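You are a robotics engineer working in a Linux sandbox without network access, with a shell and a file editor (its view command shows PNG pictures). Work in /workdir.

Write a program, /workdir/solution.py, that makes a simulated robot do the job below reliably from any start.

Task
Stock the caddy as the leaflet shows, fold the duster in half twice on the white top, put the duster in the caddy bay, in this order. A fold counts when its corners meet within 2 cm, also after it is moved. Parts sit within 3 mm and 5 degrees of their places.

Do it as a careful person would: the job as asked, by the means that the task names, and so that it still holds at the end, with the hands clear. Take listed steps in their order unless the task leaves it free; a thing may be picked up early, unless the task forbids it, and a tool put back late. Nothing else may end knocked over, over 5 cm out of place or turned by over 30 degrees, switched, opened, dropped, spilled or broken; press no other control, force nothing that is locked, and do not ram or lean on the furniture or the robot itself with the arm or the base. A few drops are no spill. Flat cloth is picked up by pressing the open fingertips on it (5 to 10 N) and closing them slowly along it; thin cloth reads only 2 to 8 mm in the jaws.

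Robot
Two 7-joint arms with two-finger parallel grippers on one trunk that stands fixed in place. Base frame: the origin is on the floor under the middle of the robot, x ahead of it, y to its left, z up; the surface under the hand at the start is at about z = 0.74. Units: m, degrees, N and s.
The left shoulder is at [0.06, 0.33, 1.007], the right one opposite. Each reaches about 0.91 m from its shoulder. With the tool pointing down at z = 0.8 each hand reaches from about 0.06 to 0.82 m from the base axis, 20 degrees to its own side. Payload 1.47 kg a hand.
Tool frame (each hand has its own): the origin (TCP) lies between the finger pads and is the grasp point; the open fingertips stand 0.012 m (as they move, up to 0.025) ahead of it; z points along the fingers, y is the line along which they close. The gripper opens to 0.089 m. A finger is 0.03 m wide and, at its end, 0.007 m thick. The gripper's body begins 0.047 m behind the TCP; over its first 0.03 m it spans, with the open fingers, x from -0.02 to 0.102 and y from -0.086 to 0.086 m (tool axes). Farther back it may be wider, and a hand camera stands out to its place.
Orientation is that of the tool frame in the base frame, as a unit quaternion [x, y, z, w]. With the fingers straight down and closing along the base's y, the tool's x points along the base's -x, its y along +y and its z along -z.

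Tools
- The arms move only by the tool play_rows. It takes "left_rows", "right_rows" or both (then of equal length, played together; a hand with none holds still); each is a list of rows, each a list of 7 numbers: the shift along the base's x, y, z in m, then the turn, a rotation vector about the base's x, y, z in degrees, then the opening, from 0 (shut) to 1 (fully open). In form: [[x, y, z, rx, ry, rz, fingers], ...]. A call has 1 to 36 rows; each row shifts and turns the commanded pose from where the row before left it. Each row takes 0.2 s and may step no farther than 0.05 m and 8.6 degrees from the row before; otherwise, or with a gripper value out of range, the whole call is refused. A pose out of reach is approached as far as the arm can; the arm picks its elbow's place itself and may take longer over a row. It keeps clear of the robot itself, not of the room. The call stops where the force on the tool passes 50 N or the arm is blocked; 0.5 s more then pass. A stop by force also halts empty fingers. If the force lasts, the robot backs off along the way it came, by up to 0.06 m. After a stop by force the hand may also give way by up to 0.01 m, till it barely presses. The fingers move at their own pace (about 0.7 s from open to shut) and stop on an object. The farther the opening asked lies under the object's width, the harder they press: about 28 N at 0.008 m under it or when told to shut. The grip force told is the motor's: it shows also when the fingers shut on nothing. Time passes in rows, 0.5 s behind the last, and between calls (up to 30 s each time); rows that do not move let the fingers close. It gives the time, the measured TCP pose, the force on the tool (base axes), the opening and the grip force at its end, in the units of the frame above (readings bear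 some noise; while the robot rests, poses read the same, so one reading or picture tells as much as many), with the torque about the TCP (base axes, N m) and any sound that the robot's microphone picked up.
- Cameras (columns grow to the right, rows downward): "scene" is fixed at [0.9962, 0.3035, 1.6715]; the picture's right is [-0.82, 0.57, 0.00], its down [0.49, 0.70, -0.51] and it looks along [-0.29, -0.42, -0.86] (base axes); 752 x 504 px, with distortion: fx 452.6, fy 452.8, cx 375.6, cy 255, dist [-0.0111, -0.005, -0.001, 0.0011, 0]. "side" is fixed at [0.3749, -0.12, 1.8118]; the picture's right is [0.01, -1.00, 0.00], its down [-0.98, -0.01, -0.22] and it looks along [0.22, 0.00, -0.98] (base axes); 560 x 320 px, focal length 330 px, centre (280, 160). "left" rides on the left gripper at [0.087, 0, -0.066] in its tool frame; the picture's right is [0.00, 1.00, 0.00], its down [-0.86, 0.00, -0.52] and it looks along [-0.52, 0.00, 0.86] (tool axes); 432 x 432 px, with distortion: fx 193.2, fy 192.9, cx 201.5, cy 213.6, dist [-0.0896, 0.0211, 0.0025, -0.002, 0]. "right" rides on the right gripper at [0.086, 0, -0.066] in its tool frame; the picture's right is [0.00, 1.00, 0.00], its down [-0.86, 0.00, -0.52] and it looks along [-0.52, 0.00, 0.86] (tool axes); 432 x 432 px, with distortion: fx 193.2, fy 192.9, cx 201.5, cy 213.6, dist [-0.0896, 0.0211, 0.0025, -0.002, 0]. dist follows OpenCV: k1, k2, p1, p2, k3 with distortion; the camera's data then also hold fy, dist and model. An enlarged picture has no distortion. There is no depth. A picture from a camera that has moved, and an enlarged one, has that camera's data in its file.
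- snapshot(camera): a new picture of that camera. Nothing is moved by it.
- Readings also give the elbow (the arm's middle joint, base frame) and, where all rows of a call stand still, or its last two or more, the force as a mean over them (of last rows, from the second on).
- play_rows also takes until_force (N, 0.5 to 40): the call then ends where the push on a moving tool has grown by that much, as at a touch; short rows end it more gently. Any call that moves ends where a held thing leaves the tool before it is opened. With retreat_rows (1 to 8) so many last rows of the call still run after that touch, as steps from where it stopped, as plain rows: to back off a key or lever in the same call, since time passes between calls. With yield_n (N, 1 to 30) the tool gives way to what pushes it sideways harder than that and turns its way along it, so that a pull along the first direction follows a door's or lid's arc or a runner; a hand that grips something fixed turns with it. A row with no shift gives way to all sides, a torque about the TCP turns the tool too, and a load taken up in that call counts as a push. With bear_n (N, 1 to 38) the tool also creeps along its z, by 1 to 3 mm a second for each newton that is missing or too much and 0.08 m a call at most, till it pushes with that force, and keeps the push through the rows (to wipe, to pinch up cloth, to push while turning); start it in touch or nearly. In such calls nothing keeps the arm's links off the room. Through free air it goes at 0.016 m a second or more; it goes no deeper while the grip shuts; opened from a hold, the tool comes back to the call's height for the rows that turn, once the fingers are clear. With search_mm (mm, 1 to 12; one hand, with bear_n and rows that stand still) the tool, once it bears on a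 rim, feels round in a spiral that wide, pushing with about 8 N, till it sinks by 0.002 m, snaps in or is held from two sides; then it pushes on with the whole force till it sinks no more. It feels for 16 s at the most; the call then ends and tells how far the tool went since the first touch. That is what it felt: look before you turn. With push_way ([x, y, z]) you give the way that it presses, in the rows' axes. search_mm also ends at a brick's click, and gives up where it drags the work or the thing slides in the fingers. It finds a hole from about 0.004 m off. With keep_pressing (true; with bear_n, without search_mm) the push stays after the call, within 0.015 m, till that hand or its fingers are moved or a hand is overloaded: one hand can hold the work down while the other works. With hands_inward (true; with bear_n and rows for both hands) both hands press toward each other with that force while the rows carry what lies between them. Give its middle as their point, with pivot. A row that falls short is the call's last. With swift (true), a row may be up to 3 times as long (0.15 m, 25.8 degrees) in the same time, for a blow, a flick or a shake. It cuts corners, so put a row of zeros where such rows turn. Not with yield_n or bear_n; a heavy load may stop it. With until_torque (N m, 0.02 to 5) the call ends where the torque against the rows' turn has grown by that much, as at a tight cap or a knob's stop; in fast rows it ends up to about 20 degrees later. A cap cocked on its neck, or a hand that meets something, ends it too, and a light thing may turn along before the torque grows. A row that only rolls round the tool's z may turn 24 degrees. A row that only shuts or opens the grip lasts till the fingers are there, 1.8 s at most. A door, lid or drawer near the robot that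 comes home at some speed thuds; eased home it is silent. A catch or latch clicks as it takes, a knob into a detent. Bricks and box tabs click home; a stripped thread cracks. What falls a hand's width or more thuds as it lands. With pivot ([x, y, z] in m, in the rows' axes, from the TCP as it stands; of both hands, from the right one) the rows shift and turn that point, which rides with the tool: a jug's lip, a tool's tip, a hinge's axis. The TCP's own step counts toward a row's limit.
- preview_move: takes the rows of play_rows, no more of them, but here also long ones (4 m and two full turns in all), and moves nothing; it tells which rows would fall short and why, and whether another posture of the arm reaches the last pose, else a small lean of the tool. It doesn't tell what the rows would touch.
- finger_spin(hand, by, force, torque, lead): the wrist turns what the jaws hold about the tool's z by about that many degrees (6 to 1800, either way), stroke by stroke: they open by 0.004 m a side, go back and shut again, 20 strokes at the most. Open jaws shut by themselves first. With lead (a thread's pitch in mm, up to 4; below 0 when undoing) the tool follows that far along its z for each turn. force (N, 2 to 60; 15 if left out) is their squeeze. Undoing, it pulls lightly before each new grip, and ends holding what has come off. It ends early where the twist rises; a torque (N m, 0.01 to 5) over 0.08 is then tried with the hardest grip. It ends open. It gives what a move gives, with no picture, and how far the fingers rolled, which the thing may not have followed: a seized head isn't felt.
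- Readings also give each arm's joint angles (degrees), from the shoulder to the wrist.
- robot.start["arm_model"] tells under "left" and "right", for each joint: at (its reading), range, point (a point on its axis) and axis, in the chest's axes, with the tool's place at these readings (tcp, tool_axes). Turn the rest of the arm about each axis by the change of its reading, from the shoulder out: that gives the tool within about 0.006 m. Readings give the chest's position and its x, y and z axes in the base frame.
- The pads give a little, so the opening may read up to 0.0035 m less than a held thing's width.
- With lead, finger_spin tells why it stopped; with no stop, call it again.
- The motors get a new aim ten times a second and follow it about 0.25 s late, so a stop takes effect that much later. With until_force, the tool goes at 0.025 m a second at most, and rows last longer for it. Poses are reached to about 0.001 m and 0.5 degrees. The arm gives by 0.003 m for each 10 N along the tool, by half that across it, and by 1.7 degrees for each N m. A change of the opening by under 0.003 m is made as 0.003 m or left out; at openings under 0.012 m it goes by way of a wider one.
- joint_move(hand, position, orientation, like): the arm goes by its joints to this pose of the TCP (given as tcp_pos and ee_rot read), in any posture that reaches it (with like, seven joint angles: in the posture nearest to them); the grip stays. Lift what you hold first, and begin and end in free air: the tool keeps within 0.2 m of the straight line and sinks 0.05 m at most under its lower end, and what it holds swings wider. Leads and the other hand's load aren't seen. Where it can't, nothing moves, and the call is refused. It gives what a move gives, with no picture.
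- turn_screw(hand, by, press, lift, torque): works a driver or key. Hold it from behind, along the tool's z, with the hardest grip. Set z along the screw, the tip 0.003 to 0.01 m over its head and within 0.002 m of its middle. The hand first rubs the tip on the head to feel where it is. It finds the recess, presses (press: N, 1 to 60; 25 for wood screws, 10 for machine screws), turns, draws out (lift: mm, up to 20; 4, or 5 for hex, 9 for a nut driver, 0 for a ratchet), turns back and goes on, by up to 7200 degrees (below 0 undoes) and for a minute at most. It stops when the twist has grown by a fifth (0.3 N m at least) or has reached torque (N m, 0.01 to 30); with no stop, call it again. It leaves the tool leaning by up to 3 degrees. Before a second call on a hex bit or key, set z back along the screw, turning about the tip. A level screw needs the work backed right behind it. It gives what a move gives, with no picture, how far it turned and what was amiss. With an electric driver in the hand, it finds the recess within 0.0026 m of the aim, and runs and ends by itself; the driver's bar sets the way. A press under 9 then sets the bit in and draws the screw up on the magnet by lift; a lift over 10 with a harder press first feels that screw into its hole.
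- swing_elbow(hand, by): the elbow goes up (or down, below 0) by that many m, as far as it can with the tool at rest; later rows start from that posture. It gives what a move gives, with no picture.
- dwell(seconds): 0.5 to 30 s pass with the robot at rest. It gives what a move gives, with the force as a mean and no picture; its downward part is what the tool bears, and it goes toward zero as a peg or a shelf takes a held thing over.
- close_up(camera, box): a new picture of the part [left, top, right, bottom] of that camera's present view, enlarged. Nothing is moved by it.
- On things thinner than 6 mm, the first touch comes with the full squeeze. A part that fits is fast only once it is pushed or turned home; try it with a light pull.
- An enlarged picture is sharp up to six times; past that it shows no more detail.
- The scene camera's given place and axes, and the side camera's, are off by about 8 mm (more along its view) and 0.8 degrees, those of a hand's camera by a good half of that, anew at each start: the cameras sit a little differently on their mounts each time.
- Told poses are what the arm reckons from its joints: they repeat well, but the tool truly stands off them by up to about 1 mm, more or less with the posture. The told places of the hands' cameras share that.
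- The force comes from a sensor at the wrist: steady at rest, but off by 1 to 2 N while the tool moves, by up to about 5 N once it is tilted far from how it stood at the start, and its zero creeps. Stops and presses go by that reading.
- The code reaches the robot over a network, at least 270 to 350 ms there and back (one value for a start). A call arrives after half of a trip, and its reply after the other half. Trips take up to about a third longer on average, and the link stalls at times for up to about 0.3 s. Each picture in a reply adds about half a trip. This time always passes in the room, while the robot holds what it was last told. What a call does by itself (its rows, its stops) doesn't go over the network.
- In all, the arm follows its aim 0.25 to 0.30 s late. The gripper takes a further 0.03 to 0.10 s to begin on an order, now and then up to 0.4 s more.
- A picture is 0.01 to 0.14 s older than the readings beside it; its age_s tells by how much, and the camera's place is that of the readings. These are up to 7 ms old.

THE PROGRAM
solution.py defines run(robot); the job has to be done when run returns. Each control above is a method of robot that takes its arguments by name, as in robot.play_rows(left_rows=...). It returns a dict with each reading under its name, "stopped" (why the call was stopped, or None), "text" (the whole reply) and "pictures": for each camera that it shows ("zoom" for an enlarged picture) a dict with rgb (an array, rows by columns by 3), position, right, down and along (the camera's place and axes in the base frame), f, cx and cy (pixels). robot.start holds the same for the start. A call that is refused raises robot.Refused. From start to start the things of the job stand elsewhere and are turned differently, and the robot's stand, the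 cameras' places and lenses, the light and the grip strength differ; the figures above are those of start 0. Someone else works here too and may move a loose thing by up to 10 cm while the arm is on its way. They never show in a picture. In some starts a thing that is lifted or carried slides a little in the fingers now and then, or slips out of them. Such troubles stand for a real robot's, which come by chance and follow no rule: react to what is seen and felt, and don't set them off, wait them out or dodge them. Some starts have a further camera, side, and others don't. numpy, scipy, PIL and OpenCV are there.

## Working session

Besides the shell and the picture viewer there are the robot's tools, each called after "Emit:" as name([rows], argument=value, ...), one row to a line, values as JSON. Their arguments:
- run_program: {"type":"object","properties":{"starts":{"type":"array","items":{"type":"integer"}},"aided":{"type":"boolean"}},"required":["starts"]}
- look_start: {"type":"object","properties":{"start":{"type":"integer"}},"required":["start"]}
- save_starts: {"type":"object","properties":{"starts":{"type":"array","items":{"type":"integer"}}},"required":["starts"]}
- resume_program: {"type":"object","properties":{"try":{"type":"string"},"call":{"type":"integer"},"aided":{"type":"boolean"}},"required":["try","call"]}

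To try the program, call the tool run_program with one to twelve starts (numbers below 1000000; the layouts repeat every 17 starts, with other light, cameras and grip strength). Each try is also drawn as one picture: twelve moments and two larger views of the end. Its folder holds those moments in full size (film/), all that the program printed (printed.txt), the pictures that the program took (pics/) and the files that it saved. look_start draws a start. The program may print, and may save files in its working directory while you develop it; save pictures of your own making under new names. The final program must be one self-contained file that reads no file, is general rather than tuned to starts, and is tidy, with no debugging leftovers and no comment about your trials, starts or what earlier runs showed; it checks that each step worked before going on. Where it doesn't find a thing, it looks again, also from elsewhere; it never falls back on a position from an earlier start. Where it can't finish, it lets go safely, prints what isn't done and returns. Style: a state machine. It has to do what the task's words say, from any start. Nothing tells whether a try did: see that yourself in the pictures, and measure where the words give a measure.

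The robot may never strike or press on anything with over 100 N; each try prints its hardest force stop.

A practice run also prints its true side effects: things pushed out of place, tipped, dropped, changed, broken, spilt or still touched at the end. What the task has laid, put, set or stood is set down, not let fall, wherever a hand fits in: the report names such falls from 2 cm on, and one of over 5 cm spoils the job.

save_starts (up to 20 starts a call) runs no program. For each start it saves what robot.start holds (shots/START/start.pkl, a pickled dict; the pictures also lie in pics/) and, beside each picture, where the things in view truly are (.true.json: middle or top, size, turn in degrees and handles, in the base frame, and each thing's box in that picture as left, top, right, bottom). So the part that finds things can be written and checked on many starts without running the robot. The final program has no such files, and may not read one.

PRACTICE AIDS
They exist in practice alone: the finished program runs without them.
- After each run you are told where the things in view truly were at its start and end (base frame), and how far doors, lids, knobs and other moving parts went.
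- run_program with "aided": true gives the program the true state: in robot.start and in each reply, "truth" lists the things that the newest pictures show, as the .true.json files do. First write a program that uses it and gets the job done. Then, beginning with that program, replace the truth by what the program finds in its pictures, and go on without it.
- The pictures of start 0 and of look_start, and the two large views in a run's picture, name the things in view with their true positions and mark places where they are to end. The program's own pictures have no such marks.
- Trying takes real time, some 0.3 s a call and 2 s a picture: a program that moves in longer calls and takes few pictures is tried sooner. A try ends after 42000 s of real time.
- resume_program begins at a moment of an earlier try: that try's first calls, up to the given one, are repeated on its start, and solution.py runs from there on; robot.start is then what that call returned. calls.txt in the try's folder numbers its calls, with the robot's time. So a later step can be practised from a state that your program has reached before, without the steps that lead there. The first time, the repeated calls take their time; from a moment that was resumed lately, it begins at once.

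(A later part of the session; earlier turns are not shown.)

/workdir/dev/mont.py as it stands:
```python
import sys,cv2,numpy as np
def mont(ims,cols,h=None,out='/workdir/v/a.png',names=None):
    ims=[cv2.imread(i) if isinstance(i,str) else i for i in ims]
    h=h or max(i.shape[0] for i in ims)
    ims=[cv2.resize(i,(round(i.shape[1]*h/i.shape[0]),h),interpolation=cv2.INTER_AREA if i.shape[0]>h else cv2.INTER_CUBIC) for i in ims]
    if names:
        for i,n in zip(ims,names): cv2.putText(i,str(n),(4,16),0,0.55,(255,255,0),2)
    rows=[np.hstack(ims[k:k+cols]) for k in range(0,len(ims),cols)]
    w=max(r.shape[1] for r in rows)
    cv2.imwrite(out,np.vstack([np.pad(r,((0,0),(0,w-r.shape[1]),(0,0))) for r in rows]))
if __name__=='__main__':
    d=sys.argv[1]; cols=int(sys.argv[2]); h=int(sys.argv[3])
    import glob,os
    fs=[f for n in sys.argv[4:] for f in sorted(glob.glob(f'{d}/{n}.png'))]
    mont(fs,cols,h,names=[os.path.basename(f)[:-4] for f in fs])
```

```bash
cd /workdir/dev; cat rig.py dbg.py res.py r1.py; sed -n 1,200p stock.py
```

```text
# ---------------------------------------------------------------- the robot

SHORT = "fell short"


class Trouble(Exception):
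    """A step did not work out."""


class Slip(Trouble):
    """What the fingers held has left them."""


class Rig:
    """The two arms and their cameras, moved by poses instead of rows."""

    def __init__(self, robot):
        self.robot = robot
        self.state = dict(robot.start)
        self.asked = {s: FULL_GAP for s in SIDES}
        self.lens = {s: dict(robot.start["pictures"][s]) for s in SIDES}
        self.white = {s: None for s in SIDES}
        self.mount = {s: np.zeros(6) for s in SIDES}
        model = robot.start["arm_model"]
        chest = np.array(robot.start["chest position"]), np.array(robot.start["chest axes"])
        self.shoulder = {s: chest[0] + np.array(model[s]["point"][0]) @ chest[1] for s in SIDES}
        self.bias = {s: tool_pose(self.lens[s])[0] - self.state[s + "_tcp_pos"] for s in SIDES}

    def call(self, name, **arguments):
        reply = getattr(self.robot, name)(**arguments)
        self.state.update(reply)
        return reply

    def pos(self, side):
        return self.bias[side] + self.state[side + "_tcp_pos"]

    def axes(self, side):
        return Rotation.from_quat(self.state[side + "_ee_rot"]).as_matrix()

    def force(self, side):
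        return np.array(self.state[side + "_force"], float)

    def gap(self, side):
        return self.state[side + "_finger_gap"]

    def azimuth(self, side, point):
        return bearing_of(np.asarray(point)[:2] - self.shoulder[side][:2])

    def slack(self, side, tcp, axes):
        """By how much the arm is longer than this pose needs."""
        wrist = tcp - 0.247 * axes[:, 2] - self.shoulder[side]
        along = wrist @ axes[:, 2]
        return 0.646 - math.hypot(np.linalg.norm(wrist - along * axes[:, 2]) - 0.076, along)

    def move(self, speed=0.22, spin=40.0, least=1, settle=0, left=None, right=None, **options):
        """Plays straight legs through (position, axes, gap) waypoints; None keeps a value. Gives why it stopped."""
        legs, goals = {}, {}
        for side, way in (("left", left), ("right", right)):
            if way is not None:
                poses = [(self.pos(side), self.axes(side), self.asked[side])]
                for point in way:
                    point = tuple(point) + (None,) * (3 - len(point))
                    poses.append(tuple(old if new is None else new for old, new in zip(poses[-1], point)))
                goals[side] = poses[-1]
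                legs[side] = [(np.asarray(b[0], float) - a[0], turn_between(a[1], b[1]), a[2], b[2])
                              for a, b in zip(poses, poses[1:])]
        counts = [max(least, *(math.ceil(max(np.linalg.norm(shift) / speed, np.linalg.norm(twist) / spin) / 0.2)
                               for shift, twist, _, _ in both)) for both in zip(*legs.values())]
        holding = any(self.gap(s) - self.asked[s] > 0.0018 and goals[s][2] <= self.asked[s] + 1e-6 for s in goals)
        rows = {}
        for side, way in legs.items():
            rows[side] = [[*map(float, shift / n), *map(float, twist / n),
                           float(np.clip((a + (b - a) * (i + 1) / n) / FULL_GAP, 0, 1))]
                          for (shift, twist, a, b), n in zip(way, counts) for i in range(n)]
            rows[side] += [[0.0] * 6 + rows[side][-1][6:]] * settle
        for i in range(0, sum(counts) + settle, 36):
            reply = self.call("play_rows", **{s + "_rows": r[i:i + 36] for s, r in rows.items()}, **options)
            for side in rows:
                self.asked[side] = rows[side][i:i + 36][-1][6] * FULL_GAP
            if "left the tool" in (reply["stopped"] or ""):
                if holding:
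                    raise Slip("something slipped out of the fingers")
                return self.move(speed, spin, least, settle, **{s: [goal] for s, goal in goals.items()}, **options)
            if reply["stopped"]:
                return reply["stopped"]
        for side, (tcp, axes, _) in goals.items():
            off = np.linalg.norm(self.pos(side) - tcp), np.linalg.norm(turn_between(self.axes(side), axes))
            if "bear_n" not in options and (off[0] > 0.005 or off[1] > 2.5):
                return SHORT
        return None

    def go(self, side, *way, **options):
        return self.move(**{side: way}, **options)

    def grip(self, side, gap, rows=1):
        return self.go(side, (None, None, gap), least=rows, settle=1)

    def swing(self, side, tcp, axes):
        """Goes to a pose in free air by the joints, ending with the elbow up and a little outward."""
        inward = self.azimuth(side, tcp) * (-1 if side == "left" else 1)
        like = [inward + 35, 15, -40, 115, 25, 45, -15]
        try:
            self.call("joint_move", hand=side, position=[float(v) for v in tcp], like=like,
                      orientation=Rotation.from_matrix(axes).as_quat().tolist())
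        except self.robot.Refused:
            self.go(side, (tcp, axes))

    def flipped(self, side):
        """Whether the wrist has bent over backward, which shortens the arm's reach."""
        joints = self.state[side + "_joint angles"]
        return joints[5] < 0 or abs(joints[4]) > 140

    def travel(self, side, tcp, axes, gap, safe):
        """A straight move through free air; an awkward posture is first mended at the height `safe`."""
        if not self.flipped(side):
            stopped = self.go(side, (tcp, axes, gap))
            if stopped and (stopped != SHORT or "other arm" in self.state["text"]):
                raise Trouble("the hand's way was not free")
            if not stopped and not self.flipped(side):
                return
        here = self.pos(side)
        self.go(side, (at_height(here, max(here[2], safe)),))
        self.swing(side, at_height(tcp, max(tcp[2], safe)), axes)
        if self.go(side, (tcp, axes, gap)):
            raise Trouble("a pose was not reached")

    def look(self, side, at=None):
        """A picture by a hand's camera, enlarged to just hold the points `at`."""
        if at is None:
            picture = self.call("snapshot", camera=side)["pictures"][side]
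        else:
            R = self.axes(side)
            right, down, along = (R @ CAMERA_AXES).T
            lens = dict(self.lens[side], position=self.pos(side) + R @ CAMERA_AT, right=right, down=down, along=along)
            size = np.array(lens["rgb"].shape[1::-1])
            px = np.clip(View(lens, 0.0, np.ones(3), self.mount[side]).project(np.reshape(at, (-1, 3))), 0, size)
            half = np.clip(np.ptp(px, axis=0).max() / 2 + 4, size.min() / 12, size.min() * 0.4)
            middle = np.clip((px.min(0) + px.max(0)) / 2, half, size - half)
            box = [int(v) for v in (*(middle - half), *(middle + half))]
            picture = self.call("close_up", camera=side, box=box)["pictures"]["zoom"]
        view = View(picture, self.gap(side), self.white[side], self.mount[side])
        self.white[side] = view.white
        tcp, axes = tool_pose(picture)
        self.state[side + "_tcp_pos"] = tcp - self.bias[side]
        self.state[side + "_ee_rot"] = Rotation.from_matrix(axes).as_quat()
        return view


def eye_pose(eye, yaw, lean=LEAN):
    """The tool pose that puts the camera at `eye`."""
    axes = tool_axes(yaw, lean)
    return np.asarray(eye, float) - axes @ CAMERA_AT, axes


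def aim_pose(target, distance, yaw, lean=LEAN):
    """The tool pose that shows `target` a little above the picture's middle, clear of the fingers."""
    camera = tool_axes(yaw, lean) @ CAMERA_AXES
    return eye_pose(target - distance * unit(camera[:, 2] - 0.25 * camera[:, 1]), yaw, lean)


def around(point, radius):
    return np.asarray(point, float) + radius * spokes(8)


@functools.lru_cache(None)
def hand_points(gap):
    """Points on the fingers, their links, the gripper's body and the camera, in the tool's axes."""
    tip = tip_length(gap)
    profile = [(0, 0), (0.007, 0), (0.007, 0.012), (0.013, 0.013), (0.013, 0.026), (0.015, 0.04), (0.03, 0.055),
               (0.046, 0.07), (0, 0.02)]
    points = [(x, s * (gap / 2 + out), tip - back) for out, back in profile for s in (1, -1)
              for x in np.linspace(-0.015, 0.015, 5)]
    body = [(-0.024, -0.041, 0.05), (0.03, -0.041, 0.05), (0.102, -0.047, 0.025), (-0.06, -0.085, 0.04), (-0.06, -0.12, 0.04)]
    return np.array(points + [(x, y, z) for x, z, half in body for y in np.linspace(-half, half, 7)])


import pickle, os, traceback
np.set_printoptions(precision=4, suppress=True, linewidth=250)
T0 = time.time()
LOG = open('log.txt', 'a')
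DBG = dict(pic=0, call=0, truth=None, rig=None)
def note(*a):
    print('  #', *[round(float(x), 4) if isinstance(x, (float, np.floating)) else x for x in a], file=LOG, flush=True)
def duster():
    for t in DBG['truth'] or []:
        if t['name'] == 'duster':
            return t
_call, _look = Rig.call, Rig.look
def call(self, name, **kw):
    DBG['rig'] = self
    try:
        r = _call(self, name, **kw)
    except Exception as e:
        print('REFUSED', name, e, file=LOG, flush=True); DBG['call'] += 1
        raise
    DBG['call'] += 1
    if r.get('truth'): DBG['truth'] = r['truth']
    if r.get('pictures'):
        DBG['pic'] = DBG['call']
        p = dict(list(r['pictures'].values())[0]); os.makedirs('c', exist_ok=True)
        cv2.imwrite('c/%03d.png' % DBG['pic'], p.pop('rgb')[:, :, ::-1], [cv2.IMWRITE_PNG_COMPRESSION, 1]); pickle.dump(p, open('c/%03d.pkl' % DBG['pic'], 'wb'))
    else:
        s = self.state
        hs = [h for h in SIDES if h + '_rows' in kw or kw.get('hand') == h] or SIDES
        ex = [l[:170] for l in r['text'].split('\n') if not l.startswith(('time_s', 'left_', 'right_', 'chest', 'stops so far')) and 'joints allow' not in l and 'changed by as much' not in l]
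        print(DBG['call'], name[:5], 't%s/%.0f' % (s['time_s'], time.time() - T0), *['|%s%s F%s g%.1f/%.0f J%s' % (h[0], self.pos(h), self.force(h), 1e3 * self.gap(h), s[h + '_grasp_force'], np.round(s[h + '_joint angles']).astype(int).tolist()) for h in hs], 'TOUCH' if 'changed by as much' in r['text'] else '', ex or '', file=LOG, flush=True)
    return r
def look(self, side, at=None):
    v = _look(self, side, at)
    pickle.dump(dict(gap=v.gap, white=v.white, mount=self.mount[side], side=side, truth=DBG['truth'], state={k: x for k, x in self.state.items() if k not in ('pictures', 'arm_model', 'text')}), open('c/m%03d.pkl' % DBG['pic'], 'wb'))
    d = duster()
    print(DBG['call'], 'pic', side, (d['own_corners'], d['lies_open']) if d and DBG.get('cloth') else '', file=LOG, flush=True)
    return v
Rig.call, Rig.look = call, look
def scene(rig, cam='scene', box=None):
    rig.call('close_up', camera=cam, box=box) if box else rig.call('snapshot', camera=cam)
    d = duster()
    print(DBG['call'], 'pic', cam, (d['own_corners'], d['lies_open']) if d else '', file=LOG, flush=True)

def resumed(robot, start=3):
    class R: pass
    R.start = pickle.load(open(f'/workdir/shots/{start}/start.pkl', 'rb'))
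    rig = Rig(R); rig.robot = robot; rig.state.update(robot.start)
    for s in SIDES: rig.asked[s] = rig.gap(s) if rig.gap(s) > 0.015 else 0.0
    b = Bench(rig)
    d = glob.glob(f'/workdir/runs/011_start{start}')[0]
    m = pickle.load(open(sorted(glob.glob(d + '/c/m*.pkl'))[-1], 'rb'))
    rig.mount['right'], rig.white['right'] = m['mount'], m['white']
    b.caddy = Caddy([0.857, -0.375, 0.768], 0.0); b.front = (0.5, 0.0)
    b.seated = {(k, i) for k in KINDS for i in k.seats}
    DBG['cloth'] = True; DBG['truth'] = robot.start.get('truth'); DBG['call'] = DBG.get('first', 188)
    return rig, b
import glob
def own():
    return np.array(duster()['own_corners'])
def pinch(rig, side, xy, yaw, lean=0, gap=0.05, top=0.74):
    ax = tool_axes(yaw, lean)
    rig.travel(side, at_height(xy, top + 0.10), ax, gap, 0.93)
    rig.go(side, (at_height(xy, top + 0.04),))
    rig.go(side, (at_height(xy, top + 0.005),), until_force=4)
    rig.go(side, (None, None, 0.0), least=8, bear_n=6)
def side_look(rig, side, target, yaw, dist=0.4, lean=110):
    rig.travel(side, *aim_pose(np.array(target), dist, yaw, lean), None, 0.95)
    return rig.look(side)
def fwd(axes, deg): return turn([0, -deg, 0]) @ axes
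def touch_tcp(xy, ax, gap, top=0.74):
    tip = tip_length(gap)
    lean = abs(ax[2, 0])
    off = ax @ [-0.014 * np.sign(ax[2, 0]) * min(1, lean / 0.2), 0, tip]
    return at_height(xy, top) - off
def pinch2(rig, gap=0.04, rows=6, force=6, **spots):
    goal = {s: (touch_tcp(xy, ax, gap), ax) for s, (xy, ax) in spots.items()}
    for s, (p, ax) in goal.items():
        rig.travel(s, p + 0.07 * UP, ax, gap, 0.93)
    for s, (p, ax) in goal.items():
        rig.go(s, (p + 0.012 * UP,))
        rig.go(s, (p - 0.01 * UP,), until_force=4)
        rig.go(s, (None, None, 0.0), least=rows, bear_n=force, push_way=[0, 0, -1])
        rig.grip(s, 0.0)
        rig.go(s, (rig.pos(s) + 0.006 * UP,))
def top_view(rig, b, side='right', at=(0.67, 0.0)):
    rig.travel(side, *eye_pose([at[0] - 0.03, at[1], 1.08], 0), FULL_GAP, 0.95); rig.look(side, around([at[0], at[1], 0.74], 0.27))
def pinch3(rig, side, corner, along, across, ax, gap=0.028, inset=0.008, depth=0.016, rows=5, force=6):
    """closes along `along` (pointing into the cloth); inner finger stays."""
    lean = abs(ax[2, 0]) > 0.05
    mid = corner + (inset + gap / 2) * along + across * (depth - (0.006 if lean else 0.015))
    p = touch_tcp(mid, ax, gap)
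    rig.travel(side, p + 0.07 * UP, ax, gap, 0.93)
    rig.go(side, (p + 0.012 * UP,))
    rig.go(side, (p - 0.01 * UP,), until_force=4)
    rig.go(side, (rig.pos(side) + along * gap / 2, None, 0.0), least=rows, bear_n=force, push_way=[0, 0, -1])
    rig.go(side, (rig.pos(side) + 0.008 * UP,), settle=2)
def dirs(i, j, k):
    c = own(); return c[i], unit(at_height(c[j] - c[i], 0)), unit(at_height(c[k] - c[i], 0))
def pinch4(rig, side, corner, along, across, ax, gap=0.036, inset=0.005, depth=0.022, force=6, keep=0.5):
    lean = abs(ax[2, 0]) > 0.05
    mid = corner + (inset + gap / 2) * along + across * (depth - (0.006 if lean else 0.015))
    p = touch_tcp(mid, ax, gap)
    rig.travel(side, p + 0.07 * UP, ax, gap, 0.93)
    rig.go(side, (p + 0.012 * UP,))
    rig.go(side, (p - 0.01 * UP,), until_force=4)
    rig.go(side, (rig.pos(side) + along * (gap - 0.013) * keep, None, 0.013), least=3, bear_n=force, push_way=[0, 0, -1])
    rig.go(side, (None, None, 0.0), bear_n=force, push_way=[0, 0, -1])
    rig.go(side, (rig.pos(side) + 0.008 * UP,))
def both(rig, y, *way, mid=0.03, **kw):
    return rig.move(left=[([x, mid + y, z], fwd(tool_axes(90, 0), l)) for x, z, l in way], right=[([x, mid - y, z], fwd(tool_axes(-90, 0), l)) for x, z, l in way], **kw)
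def pinch5(rig, gap=0.044, force=8, **spots):
    goal = {s: (touch_tcp(xy, ax, gap), ax) for s, (xy, ax) in spots.items()}
    for s, (p, ax) in goal.items():
        rig.travel(s, p + 0.07 * UP, ax, gap, 0.93)
    rig.move(**{s: [(p + 0.008 * UP, ax)] for s, (p, ax) in goal.items()}, speed=0.1)
    rig.move(**{s: [(None,)] for s in goal}, least=3, bear_n=force, push_way=[0, 0, -1])
    rig.move(**{s: [(None, None, 0.0)] for s in goal}, least=5, bear_n=force, push_way=[0, 0, -1])
    rig.move(**{s: [(rig.pos(s) + 0.008 * UP,)] for s in goal}, settle=2)
def pair(mid, psi, half, lean=0, sl=0, sr=0):
    e = heading(psi + 90); F = turn(-lean * e); mid = np.array(mid, float)
    return (mid + half * e, F @ tool_axes(psi + 90, sl)), (mid - half * e, F @ tool_axes(psi - 90, sr))
def duo(rig, *poses, **kw):
    return rig.move(left=[p[0] for p in poses], right=[p[1] for p in poses], **kw)
def release(rig, gap=0.04, sides=SIDES):
    rig.move(**{s: [(None, None, gap)] for s in sides}, least=4)
    rig.move(**{s: [(rig.pos(s) + 0.08 * UP,)] for s in sides})
def tips(mid, psi, half, lean=0, sl=0, sr=0):
    return tuple((p - 0.022 * a[:, 2], a) for p, a in pair(mid, psi, half, lean, sl, sr))
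def gaps(rig, tag, psi=0, cam='scene'):
    rig.call('snapshot', camera=cam); c = own(); B = np.array([heading(psi), heading(psi + 90), UP])
    note('GAP', tag, np.round(1e3 * B @ (c[0] - c[1])).astype(int), np.round(1e3 * B @ (c[3] - c[2])).astype(int), np.round(c.mean(0), 3), round(1e3 * math.dist(c[0], c[3])), round(1e3 * math.dist(c[1], c[2])))
def prev(rig, tag, **goal):
    rows = {s + '_rows': [[*map(float, p - rig.pos(s)), *map(float, turn_between(rig.axes(s), a)), 0.5]] for s, (p, a) in goal.items()}
    try: t = rig.robot.preview_move(**rows)['text']
    except Exception as e: t = 'REF ' + str(e)
    DBG['call'] += 1
    note('PREV', tag, t[:230].replace('\n', ' '))
def four(rig, tag, cam='scene', box=None):
    rig.call('close_up', camera=cam, box=box) if box else rig.call('snapshot', camera=cam)
    c = own(); m = c.mean(0)
    note('FOUR', tag, np.round(m, 3), np.round(1e3 * (c - m)).astype(int).tolist(), 'max', round(1e3 * max(math.dist(a, b) for a in c for b in c)), duster()['lies_open'])
def back_off(rig, sides=SIDES, gap=0.02):
    rig.move(**{s: [(None, None, gap)] for s in sides}, least=3)
    rig.move(**{s: [(rig.pos(s) - 0.06 * rig.axes(s)[:, 2],), (rig.pos(s) - 0.06 * rig.axes(s)[:, 2] + 0.06 * UP,)] for s in sides}, speed=0.08)

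_note = note
def note(*a):
    if a and a[0] in ('lifted', 'hanging', 'over bay', 'stretched', 'outline', 'tail') and DBG.get('truth'):
        rig = DBG['rig']
        if a[0] in ('lifted', 'hanging', 'over bay', 'stretched'):
            rig.call('snapshot', camera='scene')
        d = duster()
        if d:
            c = np.array(d['own_corners']); D = sorted(round(1e3 * math.dist(p, q)) for p, q in itertools.combinations(c, 2))
            a = a + ('TRUE', D) + ((np.round(c, 3).tolist(),) if a[0] != 'outline' else ())
    _note(*a)
_init = Folder.__init__
def init(self, bench):
    _init(self, bench); self.dice = np.random.default_rng(int(bench.rig.lens['right']['rgb'].sum()) + int(bench.rig.state['time_s']))
Folder.__init__ = init
def run(robot):
    import glob
    job = Job.__new__(Job)
    if robot.start.get('time_s', 0) > 1:
        start, first, state = RESUME
        DBG['first'] = first
        rig, b = resumed(robot, start); DBG['cloth'] = False; DBG['rig'] = rig
        b.front = (0.4965, 0.0)
        job.rig, job.bench, job.stocker, job.folder = rig, b, Stocker(b), Folder(b)
        job.state = State[state]; job.setbacks = job.openings = job.repeats = job.lays = 0
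    else:
        job = Job(robot)
    job.OPENINGS = LIMIT
    try:
        job.run()
    except Exception:
        note(traceback.format_exc()); print('CRASH')


# ---------------------------------------------------------------- what is on the top

Grip = collections.namedtuple("Grip", "tcp yaw lean gap width")


class Bench:
    """What is known of the top and the things on it."""

    def __init__(self, rig):
        self.rig = rig
        self.top, self.front = 0.74, None
        self.caddy, self.hand = None, "right"
        self.parts, self.seated, self.duster = [], set(), []

    def park(self, side):
        place = np.array([0.46, 0.33 * OUTWARD[side], self.top + 0.34])
        if math.dist(self.rig.pos(side), place) > 0.01:
            self.rig.swing(side, place, tool_axes(0, LEAN))

    def rise(self, side, height):
        here = self.rig.pos(side)
        if here[2] < self.top + height - 0.003:
            self.rig.go(side, (at_height(here, self.top + height),))

    def travel(self, tcp, axes, gap=None, side=None):
        self.rig.travel(side or self.hand, tcp, axes, gap, self.top + 0.19)

    def look_down(self, eye, yaw, at):
        """A picture of the points `at` by the working hand, from the place `eye` or as near to it as the arm gets."""
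        rig, side = self.rig, self.hand
        poses = [eye_pose(eye - back * heading(rig.azimuth(side, eye)), yaw, lean)
                 for back in np.arange(0, 0.4, 0.02) for lean in (LEAN, 40)]
        self.rise(side, 0.11)
        self.travel(*next(pose for pose in poses if rig.slack(side, *pose) > 0.005), FULL_GAP)
        return rig.look(side, at)

    def find_caddy(self):
        rig, views = self.rig, []
        for side in SIDES:
            self.rise(side, 0.2)
            self.park(side)
            rig.grip(side, FULL_GAP)
            views.append(rig.look(side))
        for x, y in ((0.6, -0.35), (0.6, 0.35), (0.6, 0.0), (None, None)):
            self.caddy = find_caddy(views, self.top)
            if self.caddy is not None:
                self.hand = "left" if self.caddy.origin[1] > 0 else "right"
                return
            if x is not None:
                side = "left" if y > 0 else "right"
                rig.go(side, ([x, y, self.top + 0.3], tool_axes(0, LEAN)))
                views.append(rig.look(side))
                self.park(side)
        raise Trouble("the caddy was not found")

    def block_corners(self):
        return self.caddy.world([[a, b, 0] for a in (-0.09, 0.035) for b in (-0.135, 0.135)])

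    def calibrate(self):
        """Learns how the working hand's camera sits, and the top's height, from several views of the block."""
        rig, side, views = self.rig, self.hand, []
        for distance, yaw, lean in ((0.21, 0, 30), (0.21, 45, 30), (0.25, 50, 48), (0.19, 0, 18), (0.21, -45, 30),
                                    (0.25, -50, 48)):
            pose = aim_pose(self.caddy.origin, distance, self.caddy.yaw + yaw, lean)
            if rig.slack(side, *pose) > 0:
                self.travel(*pose)
                views.append(rig.look(side, self.block_corners()))
        if len(views) < 3:
            raise Trouble("the caddy is out of reach")
        rough, _, _ = fit_caddy(views[:1], self.caddy, np.zeros(6))
        caddy, mount, share = fit_caddy(views, rough, np.zeros(6), True, reaches=(0.014, 0.01, 0.005, 0.0025, 0.0015))
        note("calibrated", caddy.origin, caddy.yaw, mount, share)
        if share < 0.6:
            raise Trouble("the caddy's edges were not made out")
        self.caddy, rig.mount[side], self.top = caddy, mount, caddy.origin[2] - Caddy.BLOCK

    def track_caddy(self, view, others=()):
        """Brings the caddy's pose up to date from a view of its block. Tells whether the edges fit."""
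        filled = [index for kind, index in self.seated if kind is CAPACITOR]
        for reaches in ((0.004, 0.002, 0.0015), (0.012, 0.006, 0.003, 0.0015)):
            view.hide([p.hull(0.002) for p in (*self.stocked(), *others)])
            caddy, _, share = fit_caddy([view], self.caddy, self.rig.mount[self.hand], filled=filled, reaches=reaches)
            view.hide([])
            note("caddy", caddy.origin, caddy.yaw, share)
            if share > 0.62:
                self.caddy = caddy
                return True
        return False

    def relocate_caddy(self, view):
        """Finds the caddy anew in a view from high above."""
        if not self.track_caddy(view):
            self.caddy = find_caddy([view], self.top) or self.caddy
            self.track_caddy(view)

    def seat(self, kind, index):
        """A part as it sits in its place."""
        if kind is CAPACITOR:
            return Part(kind, self.caddy.world([0, index * Caddy.PITCH, kind.pin]))
        return Part(kind, self.caddy.world([Caddy.PIN_ROW, index * Caddy.PITCH, 0]))

    def stocked(self):
        return [self.seat(*place) for place in self.seated]

    def levels(self):
        """The heights at which a loose part may rest, each with the test for where that can be."""
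        def free_block(xy):
            ok = self.caddy.on_block(xy, 0.005)
            for part in self.stocked():
                ok &= np.linalg.norm(xy - part.foot[:2], axis=-1) > 0.022
            return ok

        def free_top(xy):
            reach = np.linalg.norm(xy - self.rig.shoulder[self.hand][:2], axis=-1)
            return (self.caddy.distance(xy) > 0.008) & (self.inland(xy) > 0.004) & (reach < 0.89)

        return [(self.top, free_top),
                (self.top + Caddy.FLOOR, lambda xy: self.caddy.in_bay(xy, 0.008)), (self.top + Caddy.BLOCK, free_block)]

    def inland(self, points):
        """How far points lie behind the top's near edge."""
        return points[..., 0] - self.front[0] - self.front[1] * points[..., 1]

    def detect(self, views, low, high, level, allowed, close=False):
        """What looks like a part on a level, standing or lying."""
        standing = find_parts(views, low, high, level, allowed, 0.001 if close else 0.0015)
        for view in views:
            view.hide([] if close else [p.hull(0.002) for p in self.stocked() + standing if p.score > 0.88])
        lying = find_lying(views, low, high, level, allowed, *((0.001, 5) if close else (0.002, 10)))
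        for view in views:
            view.hide([])
        return standing + lying

    def survey(self, wide):
        """Finds the loose parts beside the caddy; if `wide`, also farther off and on the caddy."""
        out, views = OUTWARD[self.hand], []
        eyes = [(0.66, 0.2), (0.66, 0.0), (0.56, 0.1)]
        if wide:
            eyes += [(0.58, -0.16), (0.8, 0.08), (0.8, 0.36), (0.7, 0.56), (0.6, 0.38)]
        for x, y in eyes:
            eye = np.array([x, y * out, self.top + 0.33])
            views.append(self.look_down(eye, 0, at_height(eye, self.top) + [[0.3, 0, 0], [-0.15, 0.24, 0], [-0.15, -0.24, 0]]))
        self.front = self.front or find_front(views, self.top)
        if wide:
            self.relocate_caddy(views[-3])
        half = 0.55 if wide else 0.36
        low, high = [self.front[0] - 0.04, 0.1 * out - half], [0.97, 0.1 * out + half]
        finds = [p for level in self.levels()[:3 if wide else 1] for p in self.detect(views, low, high, *level)]
        self.parts = apart([p for p in finds if p.score > 0.6], lambda p: p.score - 0.2 * p.lying)
        plan = Plan(low, high, 0.012)
        yellow = plan.mean(views, self.top + 0.01, lambda view: view.yellow > 0.17)[0] > 0.6
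        heights = np.minimum(ndimage.distance_transform_edt(yellow) * plan.step, 0.065)
        self.duster = [solid(xy, self.top + z, 0.008) for xy, z in zip(plan.xy[yellow], heights[yellow])]
        note("survey", self.front, len(self.duster), [(p.kind.name, p.middle.round(3).tolist(), p.lying and round(bearing_of(p.axis)), round(float(p.score), 2)) for p in self.parts])

    def close_look(self, part, yaw):
        """Looks at a part and its neighbours from right above. Gives the part as seen, or None if it is not there."""
        view = self.look_down(at_height(part.middle, self.top + 0.215) - 0.01 * heading(yaw), yaw,
                              around(at_height(part.middle, part.level + 0.03), 0.085))
        level = min(self.levels(), key=lambda level: abs(level[0] - part.level))
        fits = [verified(p, view) for p in self.detect([view], part.middle - 0.075, part.middle + 0.075, *level, True)]
        fresh = apart([p for p in fits if p.score > 0.6])
        note("close look", [(p.kind.name, p.middle.round(4).tolist(), p.lying and round(bearing_of(p.axis)), round(float(p.score), 2)) for p in fits])
        fresh = [p.reversed() if p.lying and p.axis @ part.axis < 0 else p for p in fresh]
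        self.parts = fresh + [p for p in self.parts if p is not part and all(math.dist(p.middle[:2], q.middle[:2]) > (
            0.04 if p.lying or q.lying else 0.02) for q in fresh)]
        same = [p for p in fresh if p.kind is part.kind and math.dist(p.middle[:2], part.middle[:2]) < 0.025]
        return same[0] if same else None

    def solids(self, near, skip=None):
        """The things in the way around a place."""
        things = [p.solid() for p in self.parts + self.stocked() if p is not skip] + self.duster
        return np.array(self.caddy.solids() + [s for s in things if math.dist(s[:2], near[:2]) < 0.18])

    def slab(self):
        """The top itself, as a solid."""
        ahead = -math.degrees(math.atan(self.front[1]))
        return solid([self.front[0], 0, 0] + heading(ahead), self.top, 0.0, (1.0, 2.0), ahead)

    def best_grip(self, part, grips):
        """Of (grip, merit) pairs, the one that is best when room for the hand counts too; with its merit."""
        solids, best = self.solids(part.middle, part), (None, -np.inf)
        for grip, merit in grips:
            axes = tool_axes(grip.yaw, grip.lean)
            if merit + 0.006 < best[1] or abs(wrap(grip.yaw - self.rig.azimuth(self.hand, grip.tcp))) > 105:
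                continue
            if min(self.rig.slack(self.hand, grip.tcp + up * UP, axes) for up in (0, 0.06)) > 0.008:
                room = room_among(solids, grip.tcp + hand_points(grip.gap) @ axes.T)
                if room > 0.0005 and merit + min(room, 0.006) > best[1]:
                    best = grip, merit + min(room, 0.006)
        return best

    def upright_grips(self, part):
        """Grips with the fingers' lowest corners beside a standing part, as deep as its kind is gripped."""
        kind, straight = part.kind, self.rig.azimuth(self.hand, part.foot)
        for lean, play, yaw in itertools.product((LEAN, 40, 50), (0.006, 0.0035, 0.002), straight + np.arange(-100, 101, 5)):
            corner = tool_axes(yaw, lean) @ [-0.0142, 0, tip_length(2 * kind.radius) - 0.0005]
            tcp = part.foot + (kind.height - kind.grip_depth) * UP + (lean - 45) * 0.0002 * heading(yaw) - corner
```

```bash
cd /workdir/dev; cat cam.py; cat t6.py off.py
```

```text
# ---------------------------------------------------------------- pictures

CAMERA_AT = np.array([0.0864, 0.0, -0.0662])
CAMERA_AXES = np.array([[0.0, -0.8558, -0.5173], [1.0, 0.0, 0.0], [0.0, -0.5173, 0.8558]])


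def camera_pose(picture):
    u, _, vt = np.linalg.svd(np.column_stack([picture["right"], picture["down"], picture["along"]]))
    return np.array(picture["position"], float), u @ vt


def tool_pose(picture):
    """The pose of the tool whose camera took this picture."""
    centre, axes = camera_pose(picture)
    return centre - axes @ CAMERA_AXES.T @ CAMERA_AT, axes @ CAMERA_AXES.T


class View:
    """A hand camera's picture, with the geometry and the colour measures that go with it."""

    def __init__(self, picture, gap, white=None, mount=np.zeros(6)):
        self.rgb = np.ascontiguousarray(picture["rgb"])
        self.told = camera_pose(picture)
        self.K = np.array([[picture["f"], 0, picture["cx"]], [0, picture.get("fy", picture["f"]), picture["cy"]],
                           [0, 0, 1.0]])
        self.dist = np.array(picture.get("dist", np.zeros(5)), float)
        self.gap = gap
        self.hidden = np.zeros(self.rgb.shape[:2], np.uint8)
        self.remount(mount)
        smooth = cv2.GaussianBlur(self.rgb.astype(np.float32), (0, 0), 0.8) + 2.0
        self.white = white_of(smooth) if white is None else white
        r, g, b = np.moveaxis(smooth / self.white.astype(np.float32), -1, 0)
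        self.light = (r + g + b) / 3
        self.warm = (r - b) / (r + b)
        self.red = (r - g) / (r + g)
        self.yellow = (g - b) / (g + b) - self.red

    def remount(self, mount):
        """Corrects the told camera by a shift (m) and a turn (degrees) in its own axes."""
        self.centre = self.told[0] + self.told[1] @ mount[:3]
        self.axes = self.told[1] @ turn(mount[3:])

    def project(self, points):
        q = (np.asarray(points, float) - self.centre) @ self.axes
        depth = np.maximum(q[..., 2], 1e-4)
        x, y = q[..., 0] / depth, q[..., 1] / depth
        k1, k2, p1, p2, k3 = self.dist
        r2 = np.minimum(x * x + y * y, 4.0)
        s = 1 + r2 * (k1 + r2 * (k2 + r2 * k3))
        u = x * s + 2 * p1 * x * y + p2 * (r2 + 2 * x * x)
        v = y * s + p1 * (r2 + 2 * y * y) + 2 * p2 * x * y
        return np.stack([self.K[0, 0] * u + self.K[0, 2], self.K[1, 1] * v + self.K[1, 2]], -1)

    def own_rays(self, pixels):
        px = np.asarray(pixels, float)
        stop = (cv2.TERM_CRITERIA_COUNT, 20, 0)
        xy = cv2.undistortPointsIter(px.reshape(-1, 1, 2), self.K, self.dist, None, None, stop).reshape(px.shape)
        return np.concatenate([xy, np.ones(px.shape[:-1] + (1,))], -1)

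    def on_level(self, own_rays, z):
        d = own_rays @ self.axes.T
        return self.centre + d * ((z - self.centre[2]) / d[..., 2])[..., None]

    def hide(self, hulls):
        """From now on, what lies behind these convex things counts as not seen."""
        self.hidden[:] = 0
        for points in hulls:
            cv2.fillConvexPoly(self.hidden, cv2.convexHull(self.project(points).round().astype(np.int32)), 1)

    def clear(self, points, margin=0.002):
        """Which points lie in the picture and are not hidden, as by the camera's own gripper."""
        px = self.project(points)
        rows, columns = self.rgb.shape[:2]
        ok = (px[..., 0] > 1) & (px[..., 0] < columns - 2) & (px[..., 1] > 1) & (px[..., 1] < rows - 2)
        cells = np.where(ok[..., None], px, 0).round().astype(int)
        ok &= self.hidden[cells[..., 1], cells[..., 0]] == 0
        eye = CAMERA_AT + CAMERA_AXES @ ((self.centre - self.told[0]) @ self.told[1])
        way = ((np.asarray(points) - self.centre) @ self.told[1] @ CAMERA_AXES.T).astype(np.float32)
        way[np.abs(way) < 1e-9] = 1e-9
        half, tip = self.gap / 2, tip_length(self.gap)
        boxes = [((-0.04, -0.058, -0.16), (0.034, 0.058, -0.041))]
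        for s in (1, -1):
            boxes += [((-0.015, s * half, tip - 0.045), (0.015, s * (half + 0.007), tip)),
                      ((-0.016, s * half, tip - 0.06), (0.016, s * (half + 0.018), tip - 0.013)),
                      ((-0.017, s * half, tip - 0.1), (0.017, s * (half + 0.05), tip - 0.04))]
        for a, b in boxes:
            near = (np.minimum(a, b) - margin - eye).astype(np.float32) / way
            far = (np.maximum(a, b) + margin - eye).astype(np.float32) / way
            enter, leave = np.minimum(near, far).max(-1), np.maximum(near, far).min(-1)
            ok &= ~((enter < leave) & (enter < 1) & (leave > 0))
        return ok

    def sample(self, image, points):
        px = self.project(points).astype(np.float32)
        return cv2.remap(image, px[..., 0], px[..., 1], cv2.INTER_LINEAR, borderMode=cv2.BORDER_REPLICATE)

    def edges(self, image, points, normals, reach, width=0.0006):
        """Along each normal, the offset at which the image rises most steeply, and by how much."""
        offsets = np.linspace(-reach, reach, 41)
        lines = points[:, None] + normals[:, None] * offsets[:, None]
        rise = self.sample(image, lines + normals[:, None] * width) - self.sample(image, lines - normals[:, None] * width)
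        best = np.clip(rise.argmax(1), 1, 39)
        a, b, c = (rise[np.arange(len(best)), best + k] for k in (-1, 0, 1))
        found = offsets[best] + np.clip(0.5 * (a - c) / np.minimum(a - 2 * b + c, -1e-9), -1, 1) * reach / 20
        seen = (b >= a) & (b >= c) & self.clear(points + normals * (found[:, None] + 2 * width))
        return found, np.where(seen, b, 0.0)


def white_of(rgb):
    """The colour of the white top, which fills much of a picture taken from above."""
    px = rgb[:rgb.shape[0] // 2].reshape(-1, 3)
    px = px[(px.max(1) - px.min(1)) < 0.33 * px.max(1)]
    low, high = np.percentile(px.sum(1), [45, 85])
    return np.median(px[(px.sum(1) >= low) & (px.sum(1) <= high)], axis=0)


class Plan:
    """A raster over a level rectangle: rows run along x, columns along y."""

    def __init__(self, low, high, step):
        self.low, self.step = np.array(low[:2], float), step
        self.xy = np.stack(np.meshgrid(np.arange(low[0], high[0], step), np.arange(low[1], high[1], step),
                                       indexing="ij"), -1)
        self.shape = self.xy.shape[:2]

    def at(self, z):
        return np.concatenate([self.xy, np.full(self.shape + (1,), z)], -1)

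    def place(self, cells):
        return self.low + np.asarray(cells, float) * self.step

    def cell(self, places):
        return (np.asarray(places, float)[..., :2] - self.low) / self.step

    def mean(self, views, z, image_of):
        """The mean of the views' images on a level, and how many views see each cell."""
        level, (total, seen) = self.at(z), np.zeros((2,) + self.shape, np.float32)
        for view in views:
            ok = view.clear(level)
            total += ok * view.sample(image_of(view).astype(np.float32), level)
            seen += ok
        return total / np.maximum(seen, 1), seen

    def read(self, image, places):
        cells = self.cell(places)
        return ndimage.map_coordinates(image.astype(np.float32), np.moveaxis(cells, -1, 0), order=1, mode="nearest")


def spokes(count):
    angles = (np.arange(count) + 0.5) * 2 * math.pi / count
    return np.column_stack([np.cos(angles), np.sin(angles), np.zeros(count)])
exec(open('/workdir/dev/off.py').read())
FEAT=[]
ims=[]
items=[(a.split(':')[0],[int(x) for x in n.split('+')]) for a in sys.argv[1:] for n in a.split(':')[1].split(',')]
for run,ns in items:
    vs=[pic(run,n) for n in ns]; v=vs[0]; o=Outline(vs,0.745); FEAT.clear()
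    tr=v.meta.get('truth'); d=[x for x in tr or [] if x['name']=='duster']; c=np.array(d[0]['own_corners']) if d else np.zeros((0,3))
    T=o.tips()
    pl=Plan([0.44,-0.25],[0.94,0.5],0.00125); im=np.stack([pl.mean(vs,0.745,lambda w:w.rgb[:,:,k])[0] for k in (2,1,0)],-1).astype(np.uint8)[::-1,::-1].copy()
    P=lambda p: (int(pl.shape[1]-1-pl.cell(p)[1]),int(pl.shape[0]-1-pl.cell(p)[0]))
    for q in c: cv2.circle(im,P(q),4,(255,0,0),1 if q[2]>0.75 else -1)
    for t in T: cv2.line(im,P(t.point),P(t.point+0.02*t.way),(0,160,0),2); cv2.putText(im,'%.2f'%t.merit,P(t.point+0.035*t.way+[0,0.02,0]),0,0.5,(0,0,200),2)
    for e in o.full_edges(): cv2.line(im,P(e.middle-e.along*e.length/2),P(e.middle+e.along*e.length/2),(0,0,255),2)
    cv2.putText(im,'%s:%d A%.2f'%(run,ns[0],o.area/SQUARE**2),(3,15),0,0.5,(255,255,0),2)
    ims.append(im)
n=3 if len(ims)<=9 else 4
while len(ims)%n: ims.append(ims[0]*0)
im=np.vstack([np.hstack(ims[i:i+n]) for i in range(0,len(ims),n)])
cv2.imwrite('/workdir/v/a.png',cv2.resize(im,None,fx=1500/im.shape[1],fy=1500/im.shape[1],interpolation=cv2.INTER_AREA))
import sys,pickle,glob,os,json
for _f in ['base','cam','caddy','parts','cloth']:
    if os.path.exists(f'/workdir/dev/{_f}.py'): exec(open(f'/workdir/dev/{_f}.py').read())
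sys.path.insert(0,'/workdir/dev')
from mont import mont
np.set_printoptions(precision=4, suppress=True, linewidth=200)
def load(f,side='right',white=None,mount=np.zeros(6)):
    d=pickle.load(open(f,'rb')); v=View(d['pic'],d['state'][side+'_finger_gap'],white,mount); v.state=d['state']; return v
def grid(im,x0,y0,res,step,sx=1,sy=1):
    im=im.copy()
    for k in range(-200,200):
        u=int(round((k*step-x0)*sx/res)); v=int(round((k*step-y0)*sy/res))
        if 0<=u<im.shape[1]:
            im[:,u]=im[:,u]*0.6+np.array([0,255,255])*0.4; cv2.putText(im,'%g'%round(k*step*1000),(u+2,10),0,0.35,(255,0,0),1)
        if 0<=v<im.shape[0]:
            im[v]=im[v]*0.6+np.array([0,255,255])*0.4; cv2.putText(im,'%g'%round(k*step*1000),(2,v-2),0,0.35,(255,0,0),1)
    return im
def gray(a,lo,hi): return cv2.cvtColor(np.clip((a-lo)/(hi-lo)*255,0,255).astype(np.uint8),cv2.COLOR_GRAY2BGR)
def pic(run,n):
    d=glob.glob(f'/workdir/runs/{run}*')[0]
    p=pickle.load(open(f'{d}/c/{n:03d}.pkl','rb')); p['rgb']=cv2.imread(f'{d}/c/{n:03d}.png')[:,:,::-1]
    m=pickle.load(open(f'{d}/c/m{n:03d}.pkl','rb')) if os.path.exists(f'{d}/c/m{n:03d}.pkl') else dict(gap=0.089,white=None,mount=np.zeros(6))
    v=View(p,m['gap'],m['white'],m['mount']); v.meta=m; return v
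def note(*a): pass
```

```bash
cd /workdir/dev; ./go 3 310 FOLD_ONCE 3
```

```text
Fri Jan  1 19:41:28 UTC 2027
```

Emit:
resume_program(try="027_start3", call=310, aided=true)

```text
start 3: the program ran to its end; ended at 974 s after 152 calls; force stops 2, the hardest at 60 N; side effects: none; picture: runs/040_start3/film.png
truly, at the start (base frame, m): spare capacitor middle [0.548, -0.193, 0.766], turned -87.0 degrees; spare capacitor middle [0.653, -0.166, 0.766], turned -114.0 degrees; spare capacitor middle [0.678, 0.064, 0.766], turned -128.0 degrees; spare capacitor middle [0.766, -0.102, 0.766], turned -54.0 degrees; spare capacitor middle [0.764, -0.191, 0.766], turned -120.0 degrees; spare bearing middle [0.706, -0.071, 0.745], turned -85.0 degrees; spare bearing middle [0.596, -0.124, 0.745], turned -72.0 degrees; spare bearing middle [0.54, -0.128, 0.745], turned -92.0 degrees; rubber bobbin middle [0.624, -0.019, 0.753], turned -110.0 degrees; rubber bobbin middle [0.822, -0.156, 0.753], turned -71.0 degrees; duster middle [0.671, 0.211, 0.761], its own corners [[0.72, 0.25, 0.741], [0.786, 0.159, 0.742], [0.646, 0.246, 0.792], [0.588, 0.315, 0.744]], 22% lying open; white top top [0.845, -0.065, 0.74], turned -90.0 degrees; caddy bay top [0.649, -0.375, 0.746], turned -90.0 degrees
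truly, at the end (base frame, m): spare capacitor middle [0.873, -0.379, 0.772], turned -95.0 degrees; spare capacitor middle [0.865, -0.427, 0.772], turned -125.0 degrees; spare capacitor middle [0.881, -0.332, 0.772], turned -151.0 degrees; spare capacitor middle [0.888, -0.284, 0.772], turned -72.0 degrees; spare capacitor middle [0.895, -0.237, 0.772], turned -124.0 degrees; spare bearing middle [0.83, -0.276, 0.773], turned -131.0 degrees; spare bearing middle [0.838, -0.228, 0.773], turned -152.0 degrees; spare bearing middle [0.822, -0.322, 0.773], turned -143.0 degrees; rubber bobbin middle [0.816, -0.37, 0.781], turned -134.0 degrees; rubber bobbin middle [0.808, -0.417, 0.781], turned -168.0 degrees; duster middle [0.749, 0.085, 0.751], its own corners [[0.801, -0.042, 0.742], [0.701, 0.165, 0.755], [0.694, 0.137, 0.741], [0.714, -0.085, 0.741]], 29% lying open; white top top [0.845, -0.065, 0.74], turned -90.0 degrees; caddy bay top [0.676, -0.3, 0.746], turned -99.0 degrees
Not done: the duster is not folded twice and in the bay.
```

```bash
cd /workdir/dev; ./ll 040 "#|stop|REF|TOUCH" 220 | head -90
```

```text
 # STATE FOLD_ONCE 594.5
 # outline .27 True [ .659 -.110] TRUE [44,55,95,255,282,293]
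 # edge -114.605 .319 [[-.161,.163][-.115,.062][.0,.0][.0,.0]]
 # BY DRAW
 # tips [([.538,-.012],.59),([.516,-.05],.57),([.558,-.164],.51),([.838,-.118],.44),([.826,-.162],.14),([.754,-.188],-.06)]
 # pinch left [ .558 -.034] 45 0 .973
 # tail [.6 .018] .324 TRUE [41,163,219,225,227,247] [[.605,.264,.741][.576,.235,.742][.596,.019,.773][.742,.083,.741]]
 # tips [([.756,.066],.83),([.62,.358],.61),([.686,.356],.45),([.602,.018],.37),([.536,.158],.21)]
 # pinch right [.744 .094] 15 25 1.0
338 t665.2/1573 |l[.557 .202 1.13 ] F[ 1. -2.4 -.7] g3.5/28 |r[ .557 -.062 1.131] F[. 1.4 1.6] g2.4/28 TOUCH 
 # stretched .257 TRUE [85,266,267,282,305,355] [[.579,.21,1.022][.532,.236,.956][.526,-.01,.853][.579,-.084,1.103]]
 # STATE FOLD_ONCE 685.4
 # outline .68 True [.693 .108] TRUE [109,294,300,306,319,403]
 # edge -25.917 .318 [[-.157,.158][-.147,.161][-.141,.165][-.134,.064]]
 # edge 173.011 .312 [[-.155,.154][-.177,.138][-.198,.124][-.074,.11]]
 # BY EDGE
 # pinch left [.671 .286] 64.082 0 1.0
 # pinch right [.541 .017] -115.917 0 1.0
358 t712.4/1734 |l[.556 .178 1.13 ] F[ 1.1 -1.6 -.7] g2.4/23 |r[ .556 -.137 1.130] F[-.1 .8 1.4] g2.4/18 TOUCH 
 # stretched .307 TRUE [258,281,324,333,405,443] [[.584,.198,.836][.581,.184,1.094][.572,-.148,1.113][.589,-.126,.833]]
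 # STATE FOLD_ONCE 733.3
 # outline .87 True [.663 .023] TRUE [238,276,324,331,394,437]
 # edge -5.376 .332 [[-.165,.168][-.165,.167][-.163,.165][-.163,.165]]
 # pinch left [.698 .176] 84.623 0 1.0
 # pinch right [ .669 -.130] -95.376 0 1.0
 # lifted TRUE [10,25,320,327,331,338] [[.691,.19,.769][.697,.183,.774][.68,-.148,.78][.659,-.135,.776]]
 # hanging TRUE [16,24,320,327,332,340] [[.768,.19,.77][.776,.183,.782][.793,-.149,.786][.774,-.137,.777]]
 # STATE FOLD_TWICE 779.0
 # outline .49 True [.617 .019] TRUE [23,32,316,320,334,339]
 # box [.617 .020] -.393 [.163 .335] [.168 .342] .004
 # pinch left [.551 .020] 179.606 -25 .986
 # pinch right [.679 .020] -.393 4 1.0
 # lifted TRUE [15,23,31,31,43,52] [[.666,.021,.767][.68,.047,.775][.682,-.005,.773][.674,.005,.781]]
 # hanging TRUE [16,20,31,36,37,55] [[.783,-.075,.772][.808,-.096,.788][.757,-.092,.769][.773,-.086,.779]]
 # STATE TURN_ROUND 842.3
 # outline .25 True [ .621 -.014] TRUE [2,11,12,32,32,37]
 # box [ .621 -.014] -1.536 [.169 .166] [.173 .170] .003
 # STATE STOW 864.8
 # outline .26 True [ .628 -.013] TRUE [2,13,14,30,32,38]
 # box [ .627 -.013 ] 1.611 [.173 .167] [.176 .172] .006
 # STATE STOW 880.0
 # outline .24 True [ .555 -.02 ] TRUE [3,10,11,32,33,34]
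 # box [ .554 -.019] -1.313 [.166 .166] [.169 .172] .004
 # STATE STOW 893.0
 # outline .23 True [ .551 -.02 ] TRUE [4,14,16,32,33,33]
 # box [ .550 -.019] -.800 [.159 .166] [.166 .17 ] .004
 # BY DRAW
 # tips [([.63,.064],.9),([.628,-.102],.74),([.472,-.094],.6),([.48,.058],.5)]
 # pinch left [.6 .056] 90 0 .990
 # tail [.574 .014] .334 TRUE [36,100,157,189,232,267] [[.657,.059,.741][.702,.243,.746][.682,.214,.741][.569,.011,.741]]
 # tips [([.638,.36],.62),([.574,.014],.33),([.67,.068],.45),([.738,.216],.3),([.688,.314],.12)]
 # pinch right [.64 .072] -90 0 .988
455 t954.3/2580 |l[.556 .216 1.130] F[ 1.2 -2.4 .3] g9.9/23 |r[ .557 -.076 1.131] F[.4 1.3 1.5] g4.0/28 TOUCH 
 # stretched .285 TRUE [27,82,207,208,231,233] [[.572,-.079,1.115][.605,.131,1.025][.613,.105,1.029][.584,-.101,1.037]]
```

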